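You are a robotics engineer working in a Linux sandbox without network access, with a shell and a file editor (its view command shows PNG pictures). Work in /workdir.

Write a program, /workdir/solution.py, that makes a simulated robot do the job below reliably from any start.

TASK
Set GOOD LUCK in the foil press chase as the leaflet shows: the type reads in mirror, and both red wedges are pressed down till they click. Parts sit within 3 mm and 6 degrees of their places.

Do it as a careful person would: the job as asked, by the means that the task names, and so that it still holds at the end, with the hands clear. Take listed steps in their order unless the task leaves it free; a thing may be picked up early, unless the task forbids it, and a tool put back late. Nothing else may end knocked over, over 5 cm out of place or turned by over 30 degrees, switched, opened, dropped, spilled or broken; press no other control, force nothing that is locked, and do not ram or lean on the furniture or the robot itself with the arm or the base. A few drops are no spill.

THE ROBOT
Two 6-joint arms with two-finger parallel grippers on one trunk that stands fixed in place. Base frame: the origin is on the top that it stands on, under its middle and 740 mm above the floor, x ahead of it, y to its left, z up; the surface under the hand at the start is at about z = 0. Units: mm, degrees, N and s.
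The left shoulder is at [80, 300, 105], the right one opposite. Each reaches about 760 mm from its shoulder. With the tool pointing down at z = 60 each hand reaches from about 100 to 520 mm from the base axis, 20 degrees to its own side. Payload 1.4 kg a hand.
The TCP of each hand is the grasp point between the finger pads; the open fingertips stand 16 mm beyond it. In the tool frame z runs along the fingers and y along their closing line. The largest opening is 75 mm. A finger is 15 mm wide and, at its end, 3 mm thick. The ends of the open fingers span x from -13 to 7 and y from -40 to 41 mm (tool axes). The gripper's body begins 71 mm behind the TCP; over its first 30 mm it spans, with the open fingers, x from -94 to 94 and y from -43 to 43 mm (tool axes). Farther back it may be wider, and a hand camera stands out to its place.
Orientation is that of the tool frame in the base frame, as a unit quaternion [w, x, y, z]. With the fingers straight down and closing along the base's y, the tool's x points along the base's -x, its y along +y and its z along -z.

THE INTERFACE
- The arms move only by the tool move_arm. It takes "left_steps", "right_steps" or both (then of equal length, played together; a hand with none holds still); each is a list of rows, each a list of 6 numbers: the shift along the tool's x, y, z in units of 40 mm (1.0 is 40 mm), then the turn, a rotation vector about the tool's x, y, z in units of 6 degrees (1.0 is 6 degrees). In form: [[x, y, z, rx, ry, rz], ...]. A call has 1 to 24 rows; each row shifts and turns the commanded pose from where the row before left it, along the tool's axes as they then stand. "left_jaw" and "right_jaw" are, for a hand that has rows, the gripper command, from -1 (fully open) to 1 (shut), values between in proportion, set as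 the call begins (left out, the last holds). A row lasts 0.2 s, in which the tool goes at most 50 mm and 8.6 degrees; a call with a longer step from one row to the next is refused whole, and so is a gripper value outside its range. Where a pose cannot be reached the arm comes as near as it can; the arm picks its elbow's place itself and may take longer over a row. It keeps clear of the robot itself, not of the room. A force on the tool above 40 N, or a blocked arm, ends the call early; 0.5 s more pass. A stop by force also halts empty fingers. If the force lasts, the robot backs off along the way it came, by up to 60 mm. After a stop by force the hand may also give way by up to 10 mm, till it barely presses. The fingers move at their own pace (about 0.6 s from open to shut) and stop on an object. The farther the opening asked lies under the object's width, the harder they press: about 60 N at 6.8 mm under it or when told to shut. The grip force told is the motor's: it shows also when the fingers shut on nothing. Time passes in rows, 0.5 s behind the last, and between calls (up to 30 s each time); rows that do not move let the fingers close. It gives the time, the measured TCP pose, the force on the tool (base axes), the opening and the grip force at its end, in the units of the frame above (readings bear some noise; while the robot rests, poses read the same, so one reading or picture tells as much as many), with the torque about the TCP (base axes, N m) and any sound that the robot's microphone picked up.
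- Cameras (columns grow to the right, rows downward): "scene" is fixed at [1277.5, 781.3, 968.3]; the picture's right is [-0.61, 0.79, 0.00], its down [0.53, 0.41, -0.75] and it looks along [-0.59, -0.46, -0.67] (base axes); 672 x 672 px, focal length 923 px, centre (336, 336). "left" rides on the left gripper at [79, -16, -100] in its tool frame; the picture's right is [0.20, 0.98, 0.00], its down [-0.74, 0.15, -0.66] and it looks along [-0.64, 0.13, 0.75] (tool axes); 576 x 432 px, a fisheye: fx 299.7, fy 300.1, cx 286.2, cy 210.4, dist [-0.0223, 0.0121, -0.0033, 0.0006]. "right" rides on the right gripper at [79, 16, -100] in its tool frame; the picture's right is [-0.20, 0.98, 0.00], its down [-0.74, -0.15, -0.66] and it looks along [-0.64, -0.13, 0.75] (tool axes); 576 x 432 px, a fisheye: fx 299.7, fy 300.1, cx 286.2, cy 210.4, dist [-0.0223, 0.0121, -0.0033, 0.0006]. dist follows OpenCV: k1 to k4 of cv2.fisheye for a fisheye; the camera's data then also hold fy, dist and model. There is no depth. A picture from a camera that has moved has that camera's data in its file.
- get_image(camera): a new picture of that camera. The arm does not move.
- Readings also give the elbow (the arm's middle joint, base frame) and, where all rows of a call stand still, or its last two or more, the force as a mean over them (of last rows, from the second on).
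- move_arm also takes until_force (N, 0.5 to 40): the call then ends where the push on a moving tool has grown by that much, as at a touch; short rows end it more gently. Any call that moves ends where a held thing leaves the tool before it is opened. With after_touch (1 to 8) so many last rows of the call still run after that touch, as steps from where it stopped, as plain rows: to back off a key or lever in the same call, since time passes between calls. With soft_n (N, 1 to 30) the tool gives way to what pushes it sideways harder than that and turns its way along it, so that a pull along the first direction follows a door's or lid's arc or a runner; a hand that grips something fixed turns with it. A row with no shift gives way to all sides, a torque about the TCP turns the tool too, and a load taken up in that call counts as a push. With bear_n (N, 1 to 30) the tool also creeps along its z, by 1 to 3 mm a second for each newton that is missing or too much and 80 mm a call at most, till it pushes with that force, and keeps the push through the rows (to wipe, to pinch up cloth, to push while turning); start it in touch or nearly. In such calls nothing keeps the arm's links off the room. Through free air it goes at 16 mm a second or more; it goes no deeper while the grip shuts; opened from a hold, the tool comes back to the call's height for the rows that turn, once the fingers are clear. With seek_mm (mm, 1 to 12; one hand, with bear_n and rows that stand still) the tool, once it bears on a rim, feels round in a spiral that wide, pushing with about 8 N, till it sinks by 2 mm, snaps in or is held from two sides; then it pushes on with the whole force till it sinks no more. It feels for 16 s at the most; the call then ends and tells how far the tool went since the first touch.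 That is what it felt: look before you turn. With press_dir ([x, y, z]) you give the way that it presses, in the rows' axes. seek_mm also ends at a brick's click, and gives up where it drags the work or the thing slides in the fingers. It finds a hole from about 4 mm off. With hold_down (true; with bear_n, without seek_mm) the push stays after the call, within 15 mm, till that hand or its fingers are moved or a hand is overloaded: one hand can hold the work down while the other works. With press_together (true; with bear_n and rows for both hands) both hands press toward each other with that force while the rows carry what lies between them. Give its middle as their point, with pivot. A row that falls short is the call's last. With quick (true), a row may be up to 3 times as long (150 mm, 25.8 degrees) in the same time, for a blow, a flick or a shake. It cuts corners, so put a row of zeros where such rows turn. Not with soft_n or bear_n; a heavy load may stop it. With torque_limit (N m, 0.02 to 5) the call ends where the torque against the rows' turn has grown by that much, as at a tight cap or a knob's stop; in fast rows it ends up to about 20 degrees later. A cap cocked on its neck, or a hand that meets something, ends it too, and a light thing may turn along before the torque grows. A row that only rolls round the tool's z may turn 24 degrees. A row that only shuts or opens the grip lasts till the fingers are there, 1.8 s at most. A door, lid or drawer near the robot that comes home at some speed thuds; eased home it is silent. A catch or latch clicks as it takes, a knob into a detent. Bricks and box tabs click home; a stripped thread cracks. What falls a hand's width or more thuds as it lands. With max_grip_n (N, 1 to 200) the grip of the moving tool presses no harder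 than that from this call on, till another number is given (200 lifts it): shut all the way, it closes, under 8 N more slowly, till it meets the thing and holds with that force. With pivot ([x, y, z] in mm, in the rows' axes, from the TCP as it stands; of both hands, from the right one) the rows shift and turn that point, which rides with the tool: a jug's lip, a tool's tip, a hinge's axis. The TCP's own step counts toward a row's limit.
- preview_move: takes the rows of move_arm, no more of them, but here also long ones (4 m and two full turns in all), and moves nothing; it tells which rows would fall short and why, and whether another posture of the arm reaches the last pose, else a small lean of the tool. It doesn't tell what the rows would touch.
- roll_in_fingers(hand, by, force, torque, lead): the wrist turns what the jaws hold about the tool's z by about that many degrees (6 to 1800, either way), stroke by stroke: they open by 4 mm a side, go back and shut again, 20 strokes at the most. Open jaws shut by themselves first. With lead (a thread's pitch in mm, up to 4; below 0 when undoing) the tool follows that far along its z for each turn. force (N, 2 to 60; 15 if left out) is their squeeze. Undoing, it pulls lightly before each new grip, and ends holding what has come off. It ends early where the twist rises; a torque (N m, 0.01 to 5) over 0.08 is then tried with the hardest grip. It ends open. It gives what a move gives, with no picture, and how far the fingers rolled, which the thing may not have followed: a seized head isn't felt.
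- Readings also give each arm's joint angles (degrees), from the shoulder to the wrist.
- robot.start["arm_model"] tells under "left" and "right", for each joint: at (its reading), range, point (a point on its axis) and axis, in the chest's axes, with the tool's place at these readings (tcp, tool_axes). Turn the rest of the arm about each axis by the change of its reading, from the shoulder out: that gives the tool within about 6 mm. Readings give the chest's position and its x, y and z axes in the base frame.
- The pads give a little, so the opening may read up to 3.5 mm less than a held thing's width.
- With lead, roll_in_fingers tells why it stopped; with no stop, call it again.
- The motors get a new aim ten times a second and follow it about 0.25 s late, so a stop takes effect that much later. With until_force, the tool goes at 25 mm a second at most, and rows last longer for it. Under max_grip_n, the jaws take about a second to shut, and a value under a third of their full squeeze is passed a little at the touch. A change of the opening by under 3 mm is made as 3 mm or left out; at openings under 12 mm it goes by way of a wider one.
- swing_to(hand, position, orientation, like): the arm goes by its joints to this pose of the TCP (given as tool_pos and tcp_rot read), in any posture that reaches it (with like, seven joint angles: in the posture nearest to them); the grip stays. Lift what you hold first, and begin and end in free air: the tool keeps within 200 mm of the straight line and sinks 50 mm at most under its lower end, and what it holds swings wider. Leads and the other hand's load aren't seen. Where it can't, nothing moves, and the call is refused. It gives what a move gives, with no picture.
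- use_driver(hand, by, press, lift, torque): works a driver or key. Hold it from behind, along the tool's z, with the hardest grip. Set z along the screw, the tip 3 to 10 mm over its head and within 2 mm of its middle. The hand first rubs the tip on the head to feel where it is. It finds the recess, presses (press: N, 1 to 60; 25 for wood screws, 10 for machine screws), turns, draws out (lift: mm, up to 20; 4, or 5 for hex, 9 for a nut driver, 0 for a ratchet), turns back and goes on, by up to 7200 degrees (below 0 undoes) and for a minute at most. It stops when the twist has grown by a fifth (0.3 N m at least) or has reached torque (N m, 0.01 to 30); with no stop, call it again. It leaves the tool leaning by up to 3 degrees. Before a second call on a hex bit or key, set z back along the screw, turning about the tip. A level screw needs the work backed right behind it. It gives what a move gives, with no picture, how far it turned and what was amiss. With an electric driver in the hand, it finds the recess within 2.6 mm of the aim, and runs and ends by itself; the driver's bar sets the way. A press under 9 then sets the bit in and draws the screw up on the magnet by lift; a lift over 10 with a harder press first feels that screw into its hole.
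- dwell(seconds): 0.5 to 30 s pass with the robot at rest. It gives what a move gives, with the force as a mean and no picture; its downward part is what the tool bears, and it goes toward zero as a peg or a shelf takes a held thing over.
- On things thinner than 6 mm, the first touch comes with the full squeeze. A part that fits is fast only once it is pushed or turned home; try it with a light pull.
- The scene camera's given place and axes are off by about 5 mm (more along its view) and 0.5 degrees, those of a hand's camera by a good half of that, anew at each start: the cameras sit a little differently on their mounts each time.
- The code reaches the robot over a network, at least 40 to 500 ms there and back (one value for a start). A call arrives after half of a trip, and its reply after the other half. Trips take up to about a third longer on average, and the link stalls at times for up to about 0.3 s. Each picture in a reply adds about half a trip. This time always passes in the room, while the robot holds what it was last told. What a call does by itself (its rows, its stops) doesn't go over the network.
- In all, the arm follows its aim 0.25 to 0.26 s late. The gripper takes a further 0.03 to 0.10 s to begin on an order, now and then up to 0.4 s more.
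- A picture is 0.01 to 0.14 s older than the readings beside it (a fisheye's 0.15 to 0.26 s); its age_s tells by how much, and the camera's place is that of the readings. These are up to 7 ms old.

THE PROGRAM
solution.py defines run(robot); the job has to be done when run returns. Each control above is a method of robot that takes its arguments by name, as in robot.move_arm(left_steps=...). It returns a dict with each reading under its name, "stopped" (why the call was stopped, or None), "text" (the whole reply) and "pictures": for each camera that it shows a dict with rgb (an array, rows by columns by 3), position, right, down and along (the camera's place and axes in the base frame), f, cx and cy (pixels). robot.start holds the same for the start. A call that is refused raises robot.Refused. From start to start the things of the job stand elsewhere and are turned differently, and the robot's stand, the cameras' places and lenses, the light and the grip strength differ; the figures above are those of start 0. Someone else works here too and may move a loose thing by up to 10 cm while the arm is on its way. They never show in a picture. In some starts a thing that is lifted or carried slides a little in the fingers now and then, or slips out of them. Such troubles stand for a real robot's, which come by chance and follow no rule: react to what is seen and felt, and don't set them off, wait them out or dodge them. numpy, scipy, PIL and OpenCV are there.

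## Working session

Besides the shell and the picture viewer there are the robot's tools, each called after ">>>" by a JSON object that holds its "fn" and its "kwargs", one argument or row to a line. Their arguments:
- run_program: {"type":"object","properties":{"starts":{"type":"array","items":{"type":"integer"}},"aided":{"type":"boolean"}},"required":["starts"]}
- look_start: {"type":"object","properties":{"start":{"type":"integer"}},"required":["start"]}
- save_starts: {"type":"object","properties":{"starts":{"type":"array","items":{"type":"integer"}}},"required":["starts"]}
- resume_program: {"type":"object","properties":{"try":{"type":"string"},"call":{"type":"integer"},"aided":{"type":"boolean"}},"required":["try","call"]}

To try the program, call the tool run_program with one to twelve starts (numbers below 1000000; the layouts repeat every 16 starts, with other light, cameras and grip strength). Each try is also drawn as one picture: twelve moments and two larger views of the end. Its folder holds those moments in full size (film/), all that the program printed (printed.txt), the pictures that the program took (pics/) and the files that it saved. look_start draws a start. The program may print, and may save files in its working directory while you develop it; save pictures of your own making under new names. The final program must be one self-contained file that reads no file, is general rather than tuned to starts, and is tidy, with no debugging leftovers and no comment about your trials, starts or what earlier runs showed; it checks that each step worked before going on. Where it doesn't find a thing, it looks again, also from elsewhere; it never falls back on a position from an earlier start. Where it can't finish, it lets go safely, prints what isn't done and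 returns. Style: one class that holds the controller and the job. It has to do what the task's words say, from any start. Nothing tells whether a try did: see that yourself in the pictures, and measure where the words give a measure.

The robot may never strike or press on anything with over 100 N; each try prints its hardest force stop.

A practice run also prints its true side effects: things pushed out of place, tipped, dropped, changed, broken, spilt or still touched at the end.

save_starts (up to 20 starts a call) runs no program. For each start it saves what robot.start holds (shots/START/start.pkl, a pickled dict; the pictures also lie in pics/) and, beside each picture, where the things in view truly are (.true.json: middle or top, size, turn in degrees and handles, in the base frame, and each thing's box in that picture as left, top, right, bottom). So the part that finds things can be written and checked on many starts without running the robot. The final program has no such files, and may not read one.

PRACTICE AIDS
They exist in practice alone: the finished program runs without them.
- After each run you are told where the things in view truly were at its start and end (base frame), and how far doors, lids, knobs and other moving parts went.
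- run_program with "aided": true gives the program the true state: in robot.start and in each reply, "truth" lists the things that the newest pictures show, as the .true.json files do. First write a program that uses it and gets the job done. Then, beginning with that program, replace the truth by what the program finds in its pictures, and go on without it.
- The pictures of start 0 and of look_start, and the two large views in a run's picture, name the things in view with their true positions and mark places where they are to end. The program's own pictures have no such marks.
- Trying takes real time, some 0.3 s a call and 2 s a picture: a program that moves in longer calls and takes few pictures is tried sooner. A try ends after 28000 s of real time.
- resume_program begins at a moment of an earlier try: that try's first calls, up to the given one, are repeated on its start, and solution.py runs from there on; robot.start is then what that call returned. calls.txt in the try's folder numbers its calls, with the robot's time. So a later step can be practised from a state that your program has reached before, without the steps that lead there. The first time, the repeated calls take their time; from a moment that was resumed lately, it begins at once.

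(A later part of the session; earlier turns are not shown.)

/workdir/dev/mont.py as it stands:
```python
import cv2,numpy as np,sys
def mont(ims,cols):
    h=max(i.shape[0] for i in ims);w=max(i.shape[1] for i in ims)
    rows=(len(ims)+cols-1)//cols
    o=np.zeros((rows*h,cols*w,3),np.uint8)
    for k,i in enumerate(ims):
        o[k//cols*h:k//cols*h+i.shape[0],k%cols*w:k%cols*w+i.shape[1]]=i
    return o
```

```bash
cd /workdir; cat > dev/exbase.py <<'E'
import numpy as np, pickle
from scipy.spatial.transform import Rotation as Rot
def q2R(q): return Rot.from_quat([q[1],q[2],q[3],q[0]]).as_matrix()
def R2q(R):
    q=Rot.from_matrix(R).as_quat(); return [q[3],q[0],q[1],q[2]]
DOWN=np.diag([-1.,1,-1])
def Rz(a): return Rot.from_euler('z',a,degrees=True).as_matrix()
def Ry(a): return Rot.from_euler('y',a,degrees=True).as_matrix()
def Rx(a): return Rot.from_euler('x',a,degrees=True).as_matrix()
def rows(p0,R0,p1,R1,step=40,ang=7):
    rv=Rot.from_matrix(R0.T@R1).as_rotvec()
    n=max(1,int(np.ceil(max(np.linalg.norm(p1-p0)/step,np.degrees(np.linalg.norm(rv))/ang))))
    out=[];R=R0
    for i in range(n):
        out.append([float(v) for v in list(R.T@(p1-p0)/n/40)+list(np.degrees(rv)/n/6)])
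        R=R@Rot.from_rotvec(rv/n).as_matrix()
    return out
class X:
    def __init__(s,robot):
        s.r=robot; s.last=robot.start; s.log=[]
    def pose(s,h): return np.array(s.last[h+'_tool_pos']),q2R(s.last[h+'_tcp_rot'])
    def go(s,h,p,R,**k):
        p0,R0=s.pose(h)
        rs=rows(p0,R0,np.array(p,float),R)
        for i in range(0,len(rs),24):
            s.last=s.r.move_arm(**{h+'_steps':rs[i:i+24]},**k)
        print('go',h,np.round(p),'->',s.last[h+'_tool_pos'],s.last[h+'_tcp_rot'],s.last[h+'_joint angles'],s.last['stopped'],s.last['clock'],list(s.last['pictures']))
    def pic(s,c):
        r=s.r.get_image(camera=c); s.log.append((s.last,r)); return r
    def save(s): pickle.dump(s.log,open('log.pkl','wb'))
E
cp dev/exbase.py solution.py; cat >> solution.py <<'E'
def run(robot):
    x=X(robot)
    r=robot.move_arm(left_steps=[[0,0,0,0,0,0]]); print(r['text']); print(r.keys(), r['pictures'].keys())
    r=robot.move_arm(left_steps=[[0,0,0,0,0,0]]); print(r['left_tool_pos'])
    r=robot.move_arm(left_steps=[[0,0,-1,0,0,0]]); print(r['left_tool_pos'])
    r=robot.move_arm(left_steps=[[0,0,-1,0,0,0]]); print(r['left_tool_pos'])
    r=robot.move_arm(left_steps=[[0,0,0,0,0,0]]); print(r['left_tool_pos'])
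    x.last=r
    r=robot.preview_move(left_steps=[[0,0,-1,0,0,0],[-10,0,0,0,0,0]]); print(r)
    r=x.pic('left'); print(r['text'], r.keys())
    # leaflet at 554,3 yaw -83
    L=Rz(7); c=np.array([554,3,0.])
    R=L@Ry(-50)@DOWN
    for (u,y,z) in [(-170,150,100),(-170,150,90),(-135,150,200),(-135,50,200),(-135,-50,200),(-135,-140,200),(-180,-130,110),(-180,0,110)]:
        x.go('left',c+L@np.array([u,y,z+30]),R); x.pic('left')
    for z in (140,80):
        x.go('left',[300,0,z],Rz(-50)@DOWN); x.pic('left')
    x.go('left',[330,0,80],Rz(0)@DOWN); x.pic('left')
    x.go('left',[330,-10,60],Rz(0)@DOWN); x.pic('left')
    x.go('left',[300,-50,60],Rz(-80)@DOWN); x.pic('left')
    x.go('left',[400,-110,60],Rz(-50)@DOWN); x.pic('left')
    x.save()
E
```

```text
(no output)
```

>>> {"fn": "run_program", "kwargs": {
  "starts": [12],
  "aided": true
}}

```text
start 12: the program ran to its end; ended at 26 s after 35 calls; force stops 0; side effects: none; picture: runs/003_start12/film.png
truly, at the start (base frame, mm): line spacing bar middle [194.0, 108.0, 5.0], turned -89.0 degrees; end spacer middle [258.0, -254.0, 10.0], turned 103.0 degrees; letter g type block middle [123.0, 125.0, 12.0], turned 86.0 degrees; letter o type block middle [380.0, 276.0, 12.0], turned -63.0 degrees; letter o type block middle [336.0, -297.0, 12.0], turned 175.0 degrees; letter d type block middle [226.0, -138.0, 12.0], turned 38.0 degrees; end spacer middle [305.0, 143.0, 10.0], turned 33.0 degrees; letter l type block middle [226.0, -210.0, 12.0], turned -44.0 degrees; letter u type block middle [392.0, -2.0, 12.0], turned -164.0 degrees; letter c type block middle [139.0, 198.0, 12.0], turned -12.0 degrees; letter k type block middle [223.0, 328.0, 12.0], turned -169.0 degrees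; locking wedge middle [378.0, -102.0, 7.0], turned 116.0 degrees; locking wedge middle [352.0, -193.0, 7.0], turned 171.0 degrees; letter t type block middle [310.0, -220.0, 12.0], turned -94.0 degrees; letter e type block middle [250.0, 160.0, 12.0], turned -90.0 degrees; leaflet middle [554.0, 3.0, 133.0], turned -83.0 degrees
truly, at the end (base frame, mm): line spacing bar middle [194.0, 108.0, 5.0], turned -89.0 degrees; end spacer middle [258.0, -254.0, 10.0], turned 103.0 degrees; letter g type block middle [123.0, 125.0, 12.0], turned 86.0 degrees; letter o type block middle [380.0, 276.0, 12.0], turned -63.0 degrees; letter o type block middle [336.0, -297.0, 12.0], turned 175.0 degrees; letter d type block middle [226.0, -138.0, 12.0], turned 38.0 degrees; letter l type block middle [226.0, -210.0, 12.0], turned -44.0 degrees; letter u type block middle [392.0, -2.0, 12.0], turned -164.0 degrees; letter c type block middle [139.0, 198.0, 12.0], turned -12.0 degrees; letter k type block middle [223.0, 328.0, 12.0], turned -169.0 degrees; locking wedge middle [378.0, -102.0, 7.0], turned 116.0 degrees; locking wedge middle [352.0, -193.0, 7.0], turned 171.0 degrees; letter t type block middle [310.0, -220.0, 12.0], turned -94.0 degrees; leaflet middle [554.0, 3.0, 133.0], turned -83.0 degrees
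g wedge', 'centre': [352.0, -193.0, 7.0], 'size': [14.0, 25.0, 21.0], 'yaw': 171.0, 'tilt': 90, 'foot_top_z': [0.0, 14.0]}, {'name': 'letter t type block', 'centre': [310.0, -220.0, 12.0], 'size': [22.0, 25.0, 23.0], 'yaw': -94.0, 'tilt': 0, 'foot_top_z': [0.0, 23.0]}, {'name': 'letter e type block', 'centre': [250.0, 160.0, 12.0], 'size': [20.0, 25.0, 23.0], 'yaw': -90.0, 'tilt': 0, 'foot_top_z': [0.0, 23.0]}, {'name': 'leaflet', 'centre': [554.0, 3.0, 133.0], 'size': [420.0, 193.0, 265.0], 'yaw': -83.0, 'tilt': 0, 'foot_top_z': [0.0, 265.0]}], 'pictures': {}}
taken dict_keys(['stopped', 'text', 'taken', 'truth', 'pictures'])
go left [367. 131. 130.] -> [359.1, 131.0, 129.6] [0.409, -0.054, 0.911, 0.025] [41.4, -9.0, 0.0, 120.5, 31.7, 124.0, 36.6] None 6.3 []
go left [367. 131. 120.] -> [366.1, 130.4, 122.9] [0.422, -0.055, 0.905, 0.025] [41.1, -8.5, 0.0, 122.5, 27.4, 124.6, 35.6] None 7.2 []
go left [402. 135. 230.] -> [400.9, 136.2, 227.9] [0.423, -0.056, 0.904, 0.026] [36.0, -3.3, 0.0, 94.5, 47.7, 121.6, 30.9] None 8.4 []
go left [414.  36. 230.] -> [413.9, 36.6, 231.5] [0.423, -0.056, 0.904, 0.024] [47.1, 15.7, 0.0, 71.2, 58.0, 128.4, 41.7] None 9.8 []
go left [426. -63. 230.] -> [427.0, -55.4, 226.3] [0.421, -0.054, 0.905, 0.029] [53.9, 47.6, 0.0, 20.2, 82.3, 132.1, 48.9] None 11.1 []
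go left [ 437. -152.  230.] -> [427.0, -54.8, 228.7] [0.422, -0.055, 0.905, 0.026] [53.8, 48.1, 0.0, 18.7, 83.1, 132.1, 49.0] None 12.0 []
go left [ 391. -148.  140.] -> [411.2, -93.9, 189.2] [0.419, -0.052, 0.906, 0.028] [58.0, 54.8, 0.0, 15.4, 83.4, 133.8, 53.9] None 13.1 []
go left [375. -19. 140.] -> [376.1, -21.1, 138.4] [0.423, -0.058, 0.904, 0.027] [57.0, 20.4, 0.0, 85.2, 46.9, 133.8, 53.1] None 14.5 []
go left [300   0 140] -> [303.5, -3.3, 138.8] [0.034, 0.405, 0.914, -0.003] [51.4, 35.4, 0.0, 54.2, 86.7, 91.4, 3.6] None 17.4 []
go left [300   0  80] -> [295.1, 3.8, 81.7] [-0.007, 0.423, 0.906, 0.001] [51.3, 35.5, 0.0, 67.9, 77.3, 89.8, 1.2] None 18.5 []
go left [330   0  80] -> [331.7, 0.8, 79.1] [-0.003, 0.003, 1.0, 0.003] [43.5, 38.6, 0.0, 63.4, 78.5, 89.9, 43.2] None 20.8 []
go left [330 -10  60] -> [331.4, -9.5, 61.2] [0.0, -0.004, 1.0, -0.001] [44.4, 39.8, 0.0, 65.3, 74.7, 89.9, 44.9] None 21.6 []
go left [300 -50  60] -> [299.9, -49.3, 58.1] [-0.002, 0.64, 0.768, 0.002] [57.8, 47.1, 0.0, 53.5, 79.6, 90.1, -21.8] None 24.8 []
go left [ 400 -110   60] -> [326.1, -69.3, 56.6] [0.016, 0.6, 0.8, -0.006] [55.9, 56.8, 0.0, 35.9, 85.3, 90.0, -17.8] None 25.8 []
```

```bash
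cd /workdir; ls runs/003_start12 runs/003_start12/pics; cut -c1-900 runs/003_start12/printed.txt | head -40; head -20 runs/003_start12/calls.txt | cut -c1-200
```

```text
runs/003_start12:
calls.txt
film
film.png
log.pkl
pics
printed.txt
solution.py

runs/003_start12/pics:
000_left.json
000_left.png
000_right.json
000_right.png
000_scene.json
000_scene.png
007_left.json
007_left.png
010_left.json
010_left.png
012_left.json
012_left.png
014_left.json
014_left.png
016_left.json
016_left.png
018_left.json
018_left.png
021_left.json
021_left.png
023_left.json
023_left.png
025_left.json
025_left.png
028_left.json
028_left.png
030_left.json
030_left.png
032_left.json
032_left.png
034_left.json
034_left.png
037_left.json
037_left.png
039_left.json
039_left.png
clock: 0.8
left_tool_pos: [398.3, 296.0, 111.4]
left_tcp_rot: [-0.01, 0.001, 1.0, -0.003]
left_wrist_force: [-1.3, 0.0, 0.2]
left_mean force: [0.0, -0.11, 0.06]
left_wrist_torque: [0.0, -0.05, 0.01]
left_opening: 75.0
left_gripper_force: 0.0
left_joint angles: [0.5, 25.8, 0.0, 76.1, 79.2, 89.7, 0.3]
left_elbow: [195.0, 299.1, 342.8]
right_tool_pos: [397.6, -296.8, 120.5]
right_tcp_rot: [-0.015, -0.002, 1.0, 0.002]
right_wrist_force: [-0.1, 0.1, 0.1]
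right_mean force: [0.28, 0.04, 0.13]
right_wrist_torque: [0.0, 0.01, -0.02]
right_opening: 75.0
right_gripper_force: 0.1
right_joint angles: [0.4, 26.3, 0.0, 73.3, 82.0, 89.8, 0.2]
right_elbow: [197.0, -299.1, 342.0]
left joints allow a turn about the tool's z of: [120.0, -120.0]
chest position: [-0.0, 0.2, 104.9]
chest axes: [[1.0, 0.0, 0.0], [0.0, 1.0, 0.0], [0.0, 0.0, 1.0]]
dict_keys(['stopped', 'text', 'clock', 'left_tool_pos', 'left_tcp_rot', 'left_wrist_force', 'left_mean force', 'left_wrist_torque', 'left_opening', 'left_gripper_force', 'left_joint angles', 'left_elbow', 'right_tool_pos', 'right_tcp_rot', 'right_wrist_force', 'right_mean force', 'right_wrist_torque', 'right_opening', 'right_gripper_force', 'right_joint angles', 'right_elbow', "left joints allow a turn about the tool's z of", 'chest position', 'chest axes', 'truth', 'pictures']) dict_keys([])
[398.3, 296.0, 111.4]
[404.9, 296.6, 148.1]
[404.8, 296.4, 148.2]
[404.8, 296.2, 148.1]
{'stopped': None, 'text': 'left hand would fall short: row 1, 2 (row 1: joint 4 at its end (1 is at the shoulder); short by 39.0 mm and 0.0 degrees; no clear posture reaches the last pose from here)', 'left hand would fall short': 'row 1, 2 (row 1: joint 4 at its end (1 is at the shoulder); short by 39.0 mm and 0.0 degrees; no clear posture reaches the last pose from here)', 'truth': [{'name': 'line spacing bar', 'centre': [194.0, 108.0, 5.0], 'size': [129.0, 18.0, 10.0], 'yaw': -89.0, 'tilt': 0, 'foot_top_z': [0.0, 10.0]}, {'name': 'end spacer', 'centre': [258.0, -254.0, 10.0], 'size': [12.0, 25.0, 19.0], 'yaw': 103.0, 'tilt': 0, 'foot_top_z': [0.0, 19.0]}, {'name': 'letter g type block', 'centre': [123.0, 125.0, 12.0], 'size': [22.0, 25.0, 23.0], 'yaw': 86.0, 'tilt': 0, 'foot_top_z': [0.0, 23.0]}, {'name': 'letter o type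 block', 'centre': [380.0, 276.0, 12.0], 'size': [23.0, 25.0, 23.0
taken dict_keys(['stopped', 'text', 'taken', 'truth', 'pictures'])
go left [367. 131. 130.] -> [359.1, 131.0, 129.6] [0.409, -0.054, 0.911, 0.025] [41.4, -9.0, 0.0, 120.5, 31.7, 124.0, 36.6] None 6.3 []
go left [367. 131. 120.] -> [366.1, 130.4, 122.9] [0.422, -0.055, 0.905, 0.025] [41.1, -8.5, 0.0, 122.5, 27.4, 124.6, 35.6] None 7.2 []
go left [402. 135. 230.] -> [400.9, 136.2, 227.9] [0.423, -0.056, 0.904, 0.026] [36.0, -3.3, 0.0, 94.5, 47.7, 121.6, 30.9] None 8.4 []
go left [414.  36. 230.] -> [413.9, 36.6, 231.5] [0.423, -0.056, 0.904, 0.024] [47.1, 15.7, 0.0, 71.2, 58.0, 128.4, 41.7] None 9.8 []
go left [426. -63. 230.] -> [427.0, -55.4, 226.3] [0.421, -0.054, 0.905, 0.029] [53.9, 47.6, 0.0, 20.2, 82.3, 132.1, 48.9] None 11.1 []
go left [ 437. -152.  230.] -> [427.0, -54.8, 228.7] [0.422, -0.055, 0.905, 0.026] [53.8, 48.1, 0.0, 18.7, 83.1, 132.1, 49.0] None 12.0 []
go left [ 391. -148.  140.] -> [411.2, -93.9, 189.2] [0.419, -0.052, 0.906, 0.028] [58.0, 54.8, 0.0, 15.4, 83.4, 133.8, 53.9] None 13.1 []
go left [375. -19. 140.] -> [376.1, -21.1, 138.4] [0.423, -0.058, 0.904, 0.027] [57.0, 20.4, 0.0, 85.2, 46.9, 133.8, 53.1] None 14.5 []
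go left [300   0 140] -> [303.5, -3.3, 138.8] [0.034, 0.405, 0.914, -0.003] [51.4, 35.4, 0.0, 54.2, 86.7, 91.4, 3.6] None 17.4 []
go left [300   0  80] -> [295.1, 3.8, 81.7] [-0.007, 0.423, 0.906, 0.001] [51.3, 35.5, 0.0, 67.9, 77.3, 89.8, 1.2] None 18.5 []
go left [330   0  80] -> [331.7, 0.8, 79.1] [-0.003, 0.003, 1.0, 0.003] [43.5, 38.6, 0.0, 63.4, 78.5, 89.9, 43.2] None 20.8 []
1 0.8 s move_arm
2 1.6 s move_arm
3 2.4 s move_arm
4 3.1 s move_arm
5 3.9 s move_arm
6 4.0 s preview_move
7 4.0 s get_image
8 6.3 s move_arm
9 6.3 s get_image
10 7.2 s move_arm
11 7.2 s get_image
12 8.4 s move_arm
13 8.6 s get_image
14 9.8 s move_arm
15 9.9 s get_image
16 11.1 s move_arm
17 11.2 s get_image
18 12.0 s move_arm
19 12.1 s get_image
20 13.1 s move_arm
```

```bash
cd /workdir; python3 -c "
import sys;sys.path.insert(0,'dev')
from mont import *
P='runs/003_start12/pics/'
ims=[cv2.rotate(cv2.imread(P+f'{n:03d}_left.png'),cv2.ROTATE_180) for n in (10,12,14,16,18,21,23,25)]
import glob
fs=sorted(glob.glob(P+'*_left.png'))[1:]
print(fs)
ims=[cv2.rotate(cv2.imread(f),cv2.ROTATE_180) for f in fs]
cv2.imwrite('dev/m0.png',mont(ims[:9],3))
cv2.imwrite('dev/m1.png',mont(ims[9:],3))
"
```

```text
['runs/003_start12/pics/007_left.png', 'runs/003_start12/pics/010_left.png', 'runs/003_start12/pics/012_left.png', 'runs/003_start12/pics/014_left.png', 'runs/003_start12/pics/016_left.png', 'runs/003_start12/pics/018_left.png', 'runs/003_start12/pics/021_left.png', 'runs/003_start12/pics/023_left.png', 'runs/003_start12/pics/025_left.png', 'runs/003_start12/pics/028_left.png', 'runs/003_start12/pics/030_left.png', 'runs/003_start12/pics/032_left.png', 'runs/003_start12/pics/034_left.png', 'runs/003_start12/pics/037_left.png', 'runs/003_start12/pics/039_left.png']
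```

View /workdir/dev/m0.png

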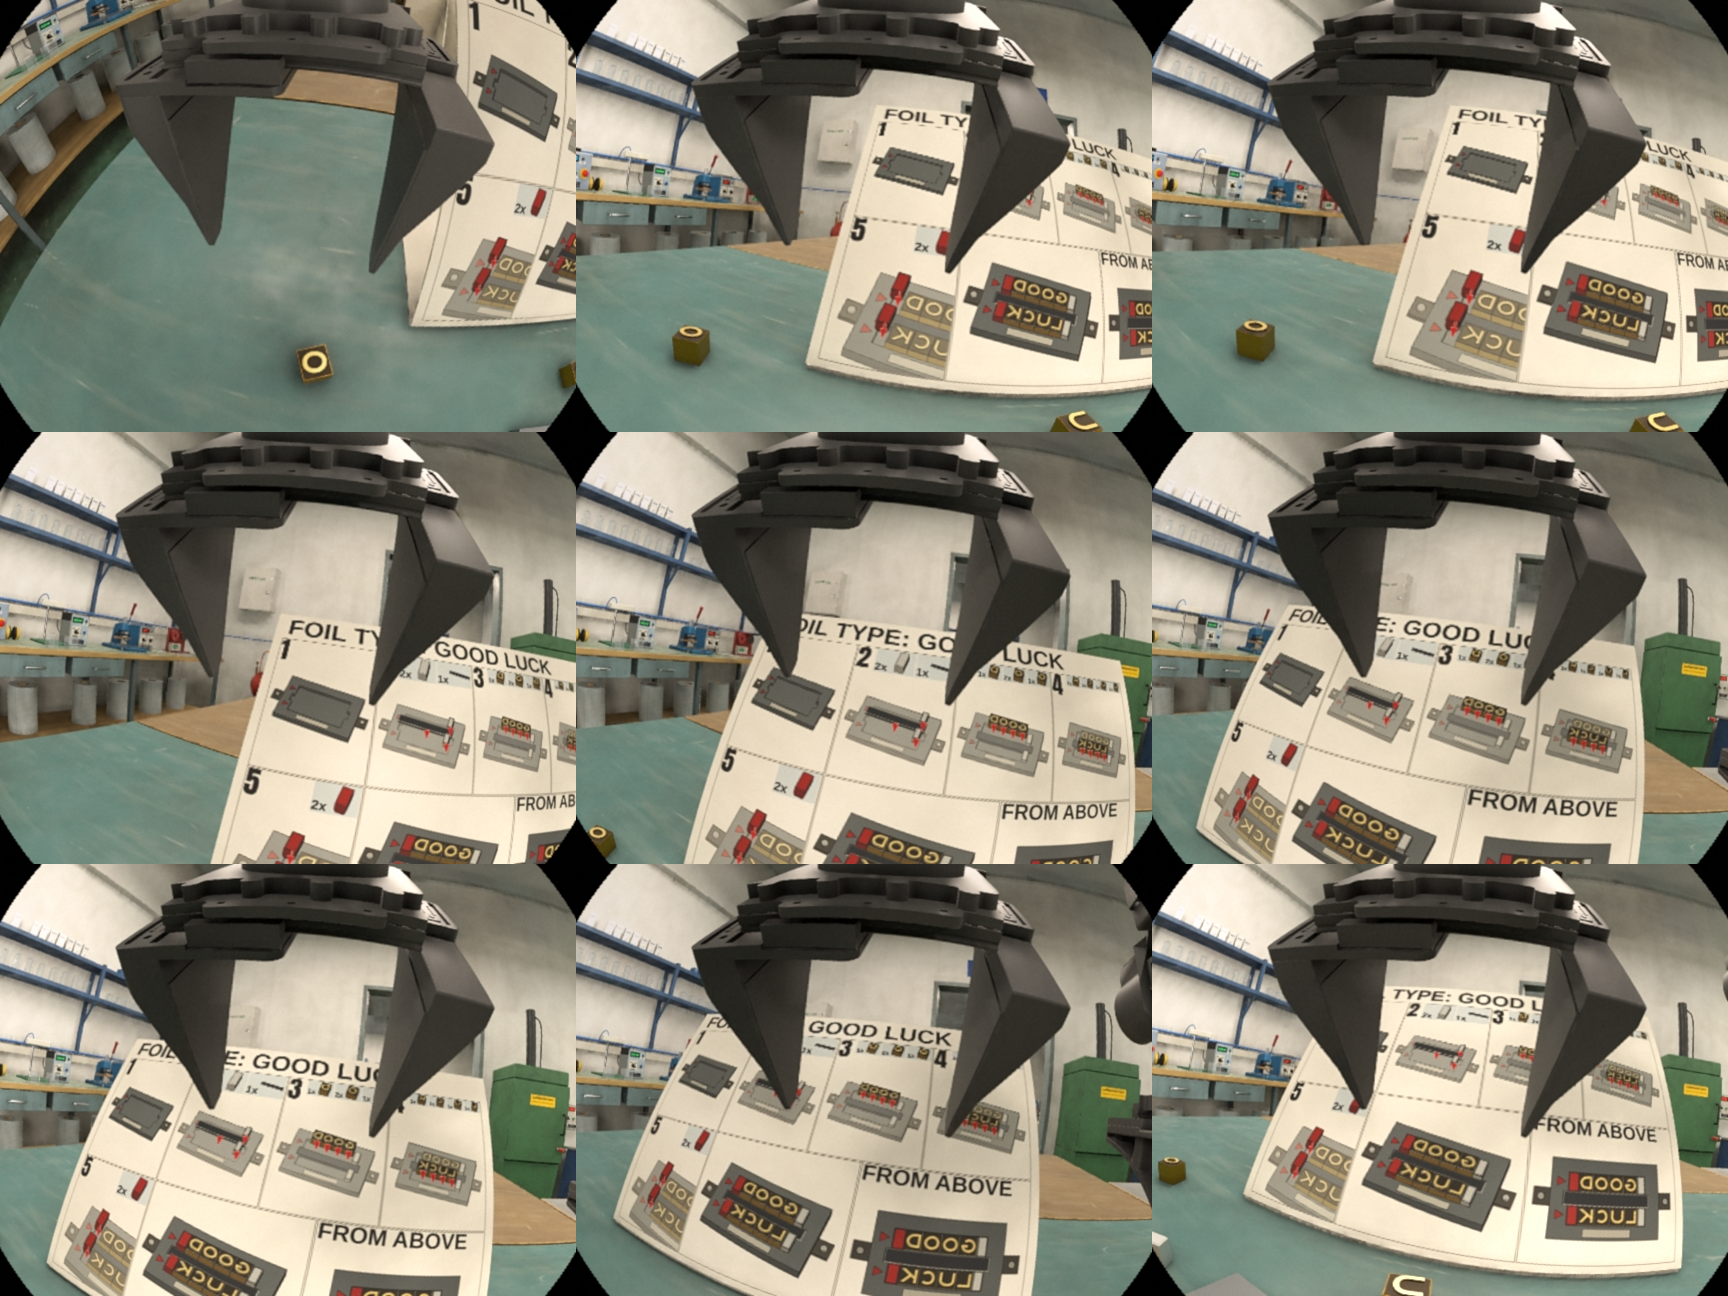

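View /workdir/dev/m1.png

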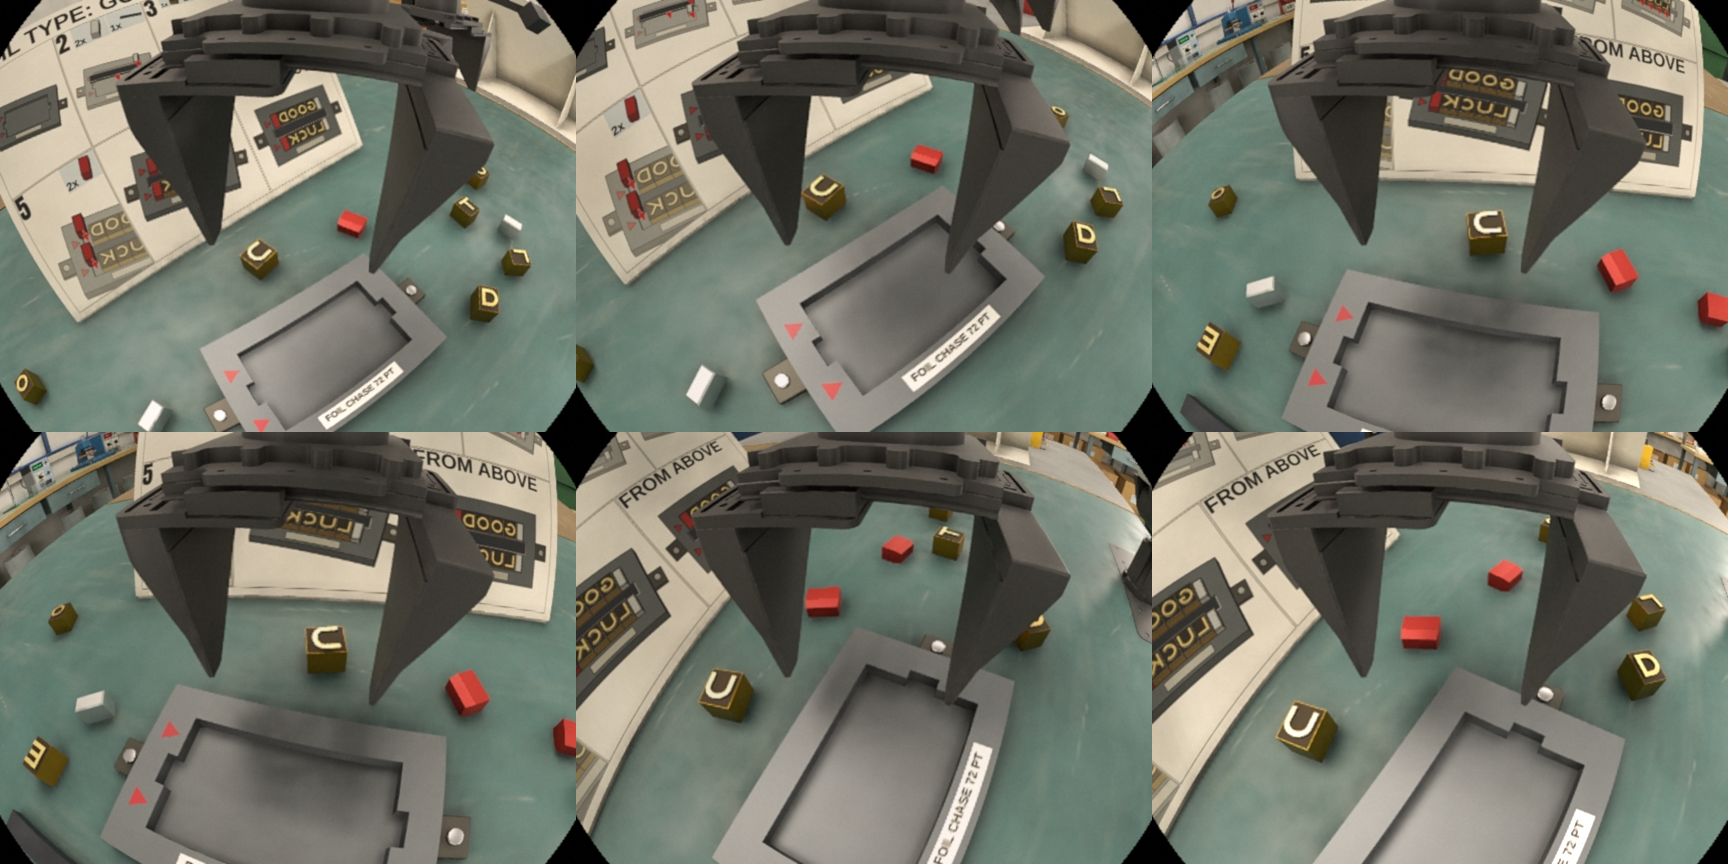

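```bash
cd /workdir; python3 -c "
import sys;sys.path.insert(0,'dev')
from mont import *
P='runs/003_start12/pics/'
def cr(n,x0,y0,w,h,s):
    i=cv2.rotate(cv2.imread(P+f'{n:03d}_left.png'),cv2.ROTATE_180)
    return cv2.resize(i[y0:y0+h,x0:x0+w],None,fx=s,fy=s,interpolation=cv2.INTER_LANCZOS4)
ims=[cr(10,250,215,145,165,4),cr(10,380,230,145,165,4),cr(23,250,265,165,165,3.5),cr(16,255,205,125,145,4.5),cr(7,430,170,145,165,4),cr(39,230,130,145,165,4)]
cv2.imwrite('dev/m0.png',mont(ims,3))
"
```

```text
(no output)
```

View /workdir/dev/m0.png

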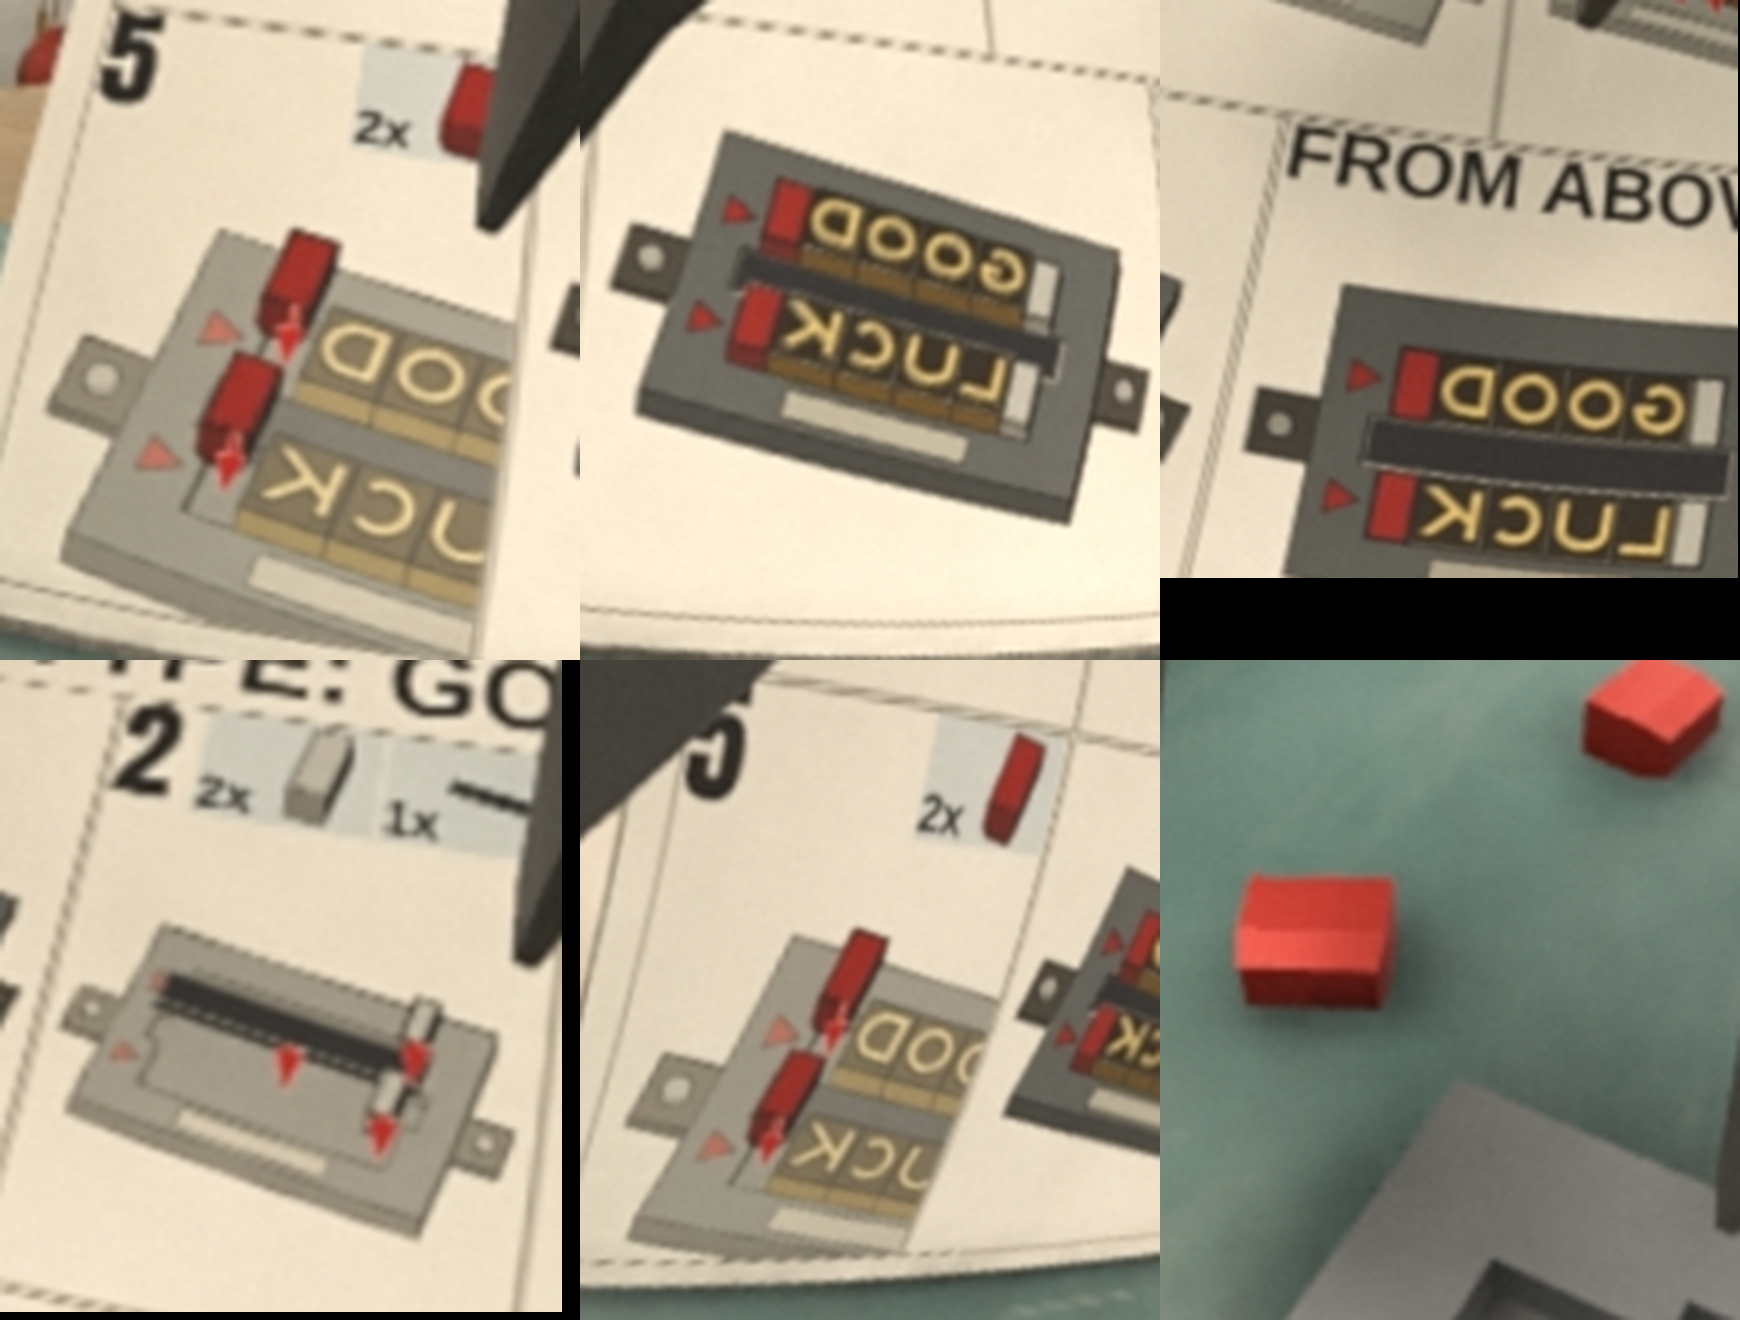

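View /workdir/runs/003_start12/film.png

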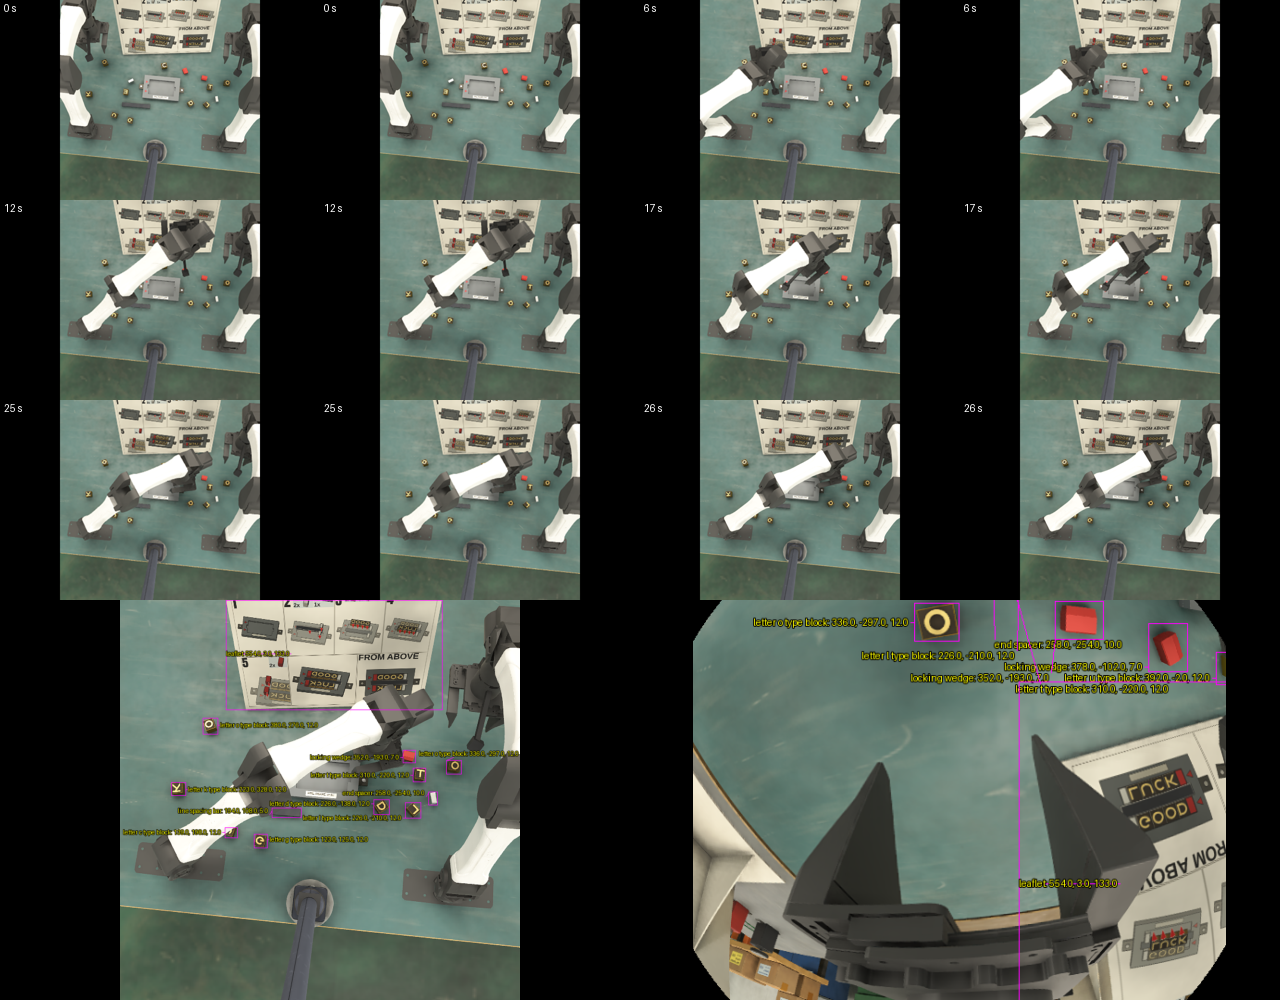

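```bash
cd /workdir
cat > dev/kin.py <<'E'
import numpy as np
from scipy.spatial.transform import Rotation as Rot
IDX=[0,1,3,4,5,6]
def rot(a,t):
    K=np.array([[0,-a[2],a[1]],[a[2],0,-a[0]],[-a[1],a[0],0]])
    return np.eye(3)+np.sin(t)*K+(1-np.cos(t))*K@K
class Kin:
    def __init__(s,start,h):
        m=start['arm_model'][h]; c=np.array([0,0,105.])
        s.at=np.array(m['at'])[IDX]; s.pt=np.array(m['point'])[IDX]+c; a=np.array(m['axis'])[IDX]; s.ax=a/np.linalg.norm(a,axis=1)[:,None]
        s.rng=np.array(m['range'])[IDX]; s.M=np.eye(4); s.M[:3,3]=np.array(m['tcp'])+c
        u,_,v=np.linalg.svd(np.array(m['tool_axes']).T); s.M[:3,:3]=u@v
    def fk(s,q,full=False):
        T=np.eye(4);P=[];A=[]
        for i in range(6):
            P.append(T[:3,:3]@s.pt[i]+T[:3,3]);A.append(T[:3,:3]@s.ax[i])
            E=np.eye(4);E[:3,:3]=rot(s.ax[i],np.radians(q[i]-s.at[i]));E[:3,3]=s.pt[i]-E[:3,:3]@s.pt[i]
            T=T@E
        T=T@s.M
        return (T,np.array(P),np.array(A)) if full else T
    def ik(s,T,q0=None):
        q=np.array(s.at if q0 is None else q0,float)
        for it in range(60):
            F,P,A=s.fk(q,True)
            e=np.r_[T[:3,3]-F[:3,3],200*Rot.from_matrix(T[:3,:3]@F[:3,:3].T).as_rotvec()]
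            if np.linalg.norm(e)<.05: return q
            J=np.r_[np.cross(A,F[:3,3]-P).T,200*A.T]
            d=np.degrees(np.linalg.solve(J.T@J+100*np.eye(6),J.T@e))
            d*=min(1,25/np.abs(d).max())
            q=np.clip(q+d,s.rng[:,0],s.rng[:,1])
        return None
E
python3 -c "
import sys;sys.path.insert(0,'dev')
from kin import *;from exbase import *
import pickle
np.set_printoptions(precision=2,suppress=True,linewidth=150)
for st in (0,12,5):
  s=pickle.load(open(f'shots/{st}/start.pkl','rb'))
  for h in ('left','right'):
    k=Kin(s,h); T,P,A=k.fk([0,0,90,90,90,0],True); print(h,P.round(1).tolist(),A.round(3).tolist(),T[:3].round(3).tolist())
s=pickle.load(open('shots/12/start.pkl','rb'));k=Kin(s,'left')
for l,r in pickle.load(open('runs/003_start12/log.pkl','rb')):
    T=k.fk(np.array(l['left_joint angles'])[IDX]); R=q2R(l['left_tcp_rot']); p=r['pictures']['left']
    C=np.c_[p['right'],p['down'],p['along']]
    print(T[:3,3]-l['left_tool_pos'],np.degrees(Rot.from_matrix(T[:3,:3].T@R).as_rotvec()),R.T@(p['position']-l['left_tool_pos']),np.degrees(Rot.from_matrix(R.T@C).as_rotvec()),p['age_s'])
for st in range(16):
  s=pickle.load(open(f'shots/{st}/start.pkl','rb'))
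  for h in ('left','right'):
    p=s['pictures'][h];R=q2R(s[h+'_tcp_rot']);C=np.c_[p['right'],p['down'],p['along']]
    if st<5: print(st,h,R.T@(p['position']-s[h+'_tool_pos']),np.degrees(Rot.from_matrix(R.T@C).as_rotvec()),p['f'],p['fy'],p['cx'],p['cy'],p['dist'].tolist())
"
```

```text
left [[60.0, 300.0, 64.1], [80.0, 300.0, 105.0], [80.0, 300.0, 369.1], [325.0, 300.0, 429.0], [364.5, 300.0, 355.0], [325.0, 300.0, 319.7]] [[0.0, 0.0, -1.0], [-0.0, 1.0, 0.0], [-0.0, 1.0, 0.0], [-0.0, 1.0, 0.0], [1.0, 0.0, -0.0], [0.0, -0.0, 1.0]] [[-1.0, 0.0, -0.0, 281.022], [0.0, 1.0, 0.0, 300.046], [0.0, 0.0, -1.0, 188.691]]
right [[60.0, -300.0, 64.1], [80.0, -300.0, 105.0], [80.0, -300.0, 369.0], [325.0, -300.0, 429.1], [364.5, -300.0, 355.0], [325.0, -300.1, 319.7]] [[0.0, 0.0, 1.0], [0.0, 1.0, 0.0], [0.0, 1.0, 0.0], [0.0, 1.0, 0.0], [-1.0, 0.0, 0.0], [-0.0, -0.0, -1.0]] [[-1.0, 0.0, -0.0, 280.986], [0.0, 1.0, -0.0, -300.008], [0.0, -0.0, -1.0, 188.792]]
left [[60.0, 300.0, 64.1], [80.0, 299.9, 105.0], [80.0, 300.0, 369.0], [325.0, 300.0, 429.0], [364.5, 299.9, 355.0], [325.0, 300.0, 319.7]] [[0.0, 0.0, -1.0], [0.0, 1.0, 0.0], [0.0, 1.0, -0.0], [0.0, 1.0, -0.0], [1.0, -0.0, 0.0], [0.0, -0.0, 1.0]] [[-1.0, 0.0, -0.0, 280.97], [0.0, 1.0, -0.0, 299.936], [0.0, -0.0, -1.0, 188.754]]
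right [[60.0, -300.0, 64.1], [80.0, -300.0, 105.0], [80.0, -299.9, 369.0], [325.0, -300.0, 429.0], [364.5, -300.0, 355.0], [325.0, -300.0, 319.7]] [[0.0, 0.0, 1.0], [0.0, 1.0, 0.0], [0.0, 1.0, 0.0], [0.0, 1.0, 0.0], [-1.0, 0.0, -0.0], [0.0, -0.0, -1.0]] [[-1.0, -0.0, 0.0, 281.04], [-0.0, 1.0, -0.0, -299.977], [-0.0, -0.0, -1.0, 188.686]]
left [[60.0, 300.0, 64.1], [80.0, 299.9, 105.0], [80.0, 300.0, 369.1], [325.0, 300.0, 429.0], [364.5, 300.0, 355.0], [325.0, 300.0, 319.8]] [[0.0, 0.0, -1.0], [-0.0, 1.0, 0.0], [-0.0, 1.0, 0.0], [-0.0, 1.0, -0.0], [1.0, 0.0, 0.0], [-0.0, -0.0, 1.0]] [[-1.0, 0.0, 0.0, 280.957], [0.0, 1.0, -0.0, 299.967], [-0.0, -0.0, -1.0, 188.781]]
right [[60.0, -300.0, 64.1], [80.0, -299.9, 105.0], [80.0, -299.9, 369.0], [325.0, -299.9, 429.0], [364.5, -300.0, 355.0], [325.0, -300.0, 319.7]] [[0.0, 0.0, 1.0], [0.0, 1.0, 0.0], [0.0, 1.0, -0.0], [0.0, 1.0, -0.0], [-1.0, 0.0, 0.0], [-0.0, -0.0, -1.0]] [[-1.0, -0.0, -0.0, 280.962], [-0.0, 1.0, -0.0, -299.978], [0.0, -0.0, -1.0, 188.667]]
[ 0.04 -0.07 -0.14] [-0.06 -0.01  0.01] [  78.97  -16.76 -100.12] [-34.26 -27.94  74.69] 0.21
[ 0.03  0.12 -0.35] [ 0.07  0.04 -0.01] [  79.11  -16.88 -100.15] [-34.35 -27.98  74.75] 0.201
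[-0.32  0.04 -0.11] [-0.07 -0.03  0.02] [  79.07  -16.63 -100.4 ] [-34.19 -27.97  74.67] 0.192
[-0.03 -0.07 -0.7 ] [ 0.03 -0.08 -0.1 ] [  78.9   -16.72 -100.14] [-34.3  -27.95  74.73] 0.216
[ 0.25  0.17 -0.1 ] [ 0.11 -0.02  0.02] [ 78.62 -17.19 -99.98] [-34.33 -27.9   74.73] 0.196
[-0.21 -0.33  0.05] [-0.11  0.05 -0.05] [ 79.7  -16.1  -99.86] [-34.24 -27.84  74.97] 0.22
[ 0.21 -0.07 -0.22] [ 0.13  0.06 -0.  ] [  79.17  -17.02 -100.28] [-34.37 -27.91  74.73] 0.221
[0.07 0.31 0.08] [0.01 0.06 0.09] [  78.86  -16.8  -100.  ] [-34.29 -27.99  74.58] 0.201
[-0.48 -0.43  0.07] [-0.03  0.04  0.  ] [  79.42  -16.62 -100.14] [-34.37 -27.96  74.75] 0.205
[ 0.26 -0.08  0.5 ] [-0.1   0.08  0.04] [ 78.25 -16.78 -99.95] [-34.21 -28.04  74.68] 0.197
[ 0.39 -0.26  0.12] [ 0.05  0.07 -0.05] [  78.37  -16.67 -100.28] [-34.32 -27.93  74.74] 0.198
[-0.6  -0.08  0.06] [-0.07 -0.09  0.04] [  79.3   -16.47 -100.02] [-34.22 -27.85  74.76] 0.212
[ 0.15 -0.4   0.43] [-0.1   0.07  0.04] [ 78.84 -16.87 -99.97] [-34.34 -27.89  74.77] 0.213
[-0.19 -0.26  0.44] [-0.01  0.1   0.  ] [  78.32  -16.5  -100.07] [-34.28 -28.07  74.68] 0.201
[ 0.04  0.07 -0.22] [0.06 0.02 0.03] [ 78.15 -16.99 -99.78] [-34.36 -27.99  74.64] 0.215
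0 left [  79.12  -16.5  -100.15] [-34.29 -27.98  74.74] 299.7 300.1 286.2 210.4 [-0.0223, 0.0121, -0.0033, 0.0006]
0 right [ 78.23  15.81 -99.96] [-29.51 -36.36  96.83] 299.7 300.1 286.2 210.4 [-0.0223, 0.0121, -0.0033, 0.0006]
1 left [  79.15  -16.92 -100.14] [-34.37 -27.93  74.63] 299.7 300.1 286.2 210.4 [-0.0223, 0.0121, -0.0033, 0.0006]
1 right [ 77.84  16.66 -99.81] [-29.46 -36.29  96.8 ] 299.7 300.1 286.2 210.4 [-0.0223, 0.0121, -0.0033, 0.0006]
2 left [ 78.44 -15.75 -99.9 ] [-34.51 -28.01  74.71] 299.7 300.1 286.2 210.4 [-0.0223, 0.0121, -0.0033, 0.0006]
2 right [ 79.1   15.86 -99.81] [-29.65 -36.35  96.79] 299.7 300.1 286.2 210.4 [-0.0223, 0.0121, -0.0033, 0.0006]
3 left [ 78.65 -16.78 -99.85] [-34.4  -28.09  74.8 ] 299.7 300.1 286.2 210.4 [-0.0223, 0.0121, -0.0033, 0.0006]
3 right [ 78.12  17.4  -99.63] [-29.48 -36.34  96.84] 299.7 300.1 286.2 210.4 [-0.0223, 0.0121, -0.0033, 0.0006]
4 left [ 78.22 -15.7  -99.84] [-34.45 -27.99  74.69] 299.7 300.1 286.2 210.4 [-0.0223, 0.0121, -0.0033, 0.0006]
4 right [ 79.6   16.16 -99.89] [-29.56 -36.38  96.79] 299.7 300.1 286.2 210.4 [-0.0223, 0.0121, -0.0033, 0.0006]
```

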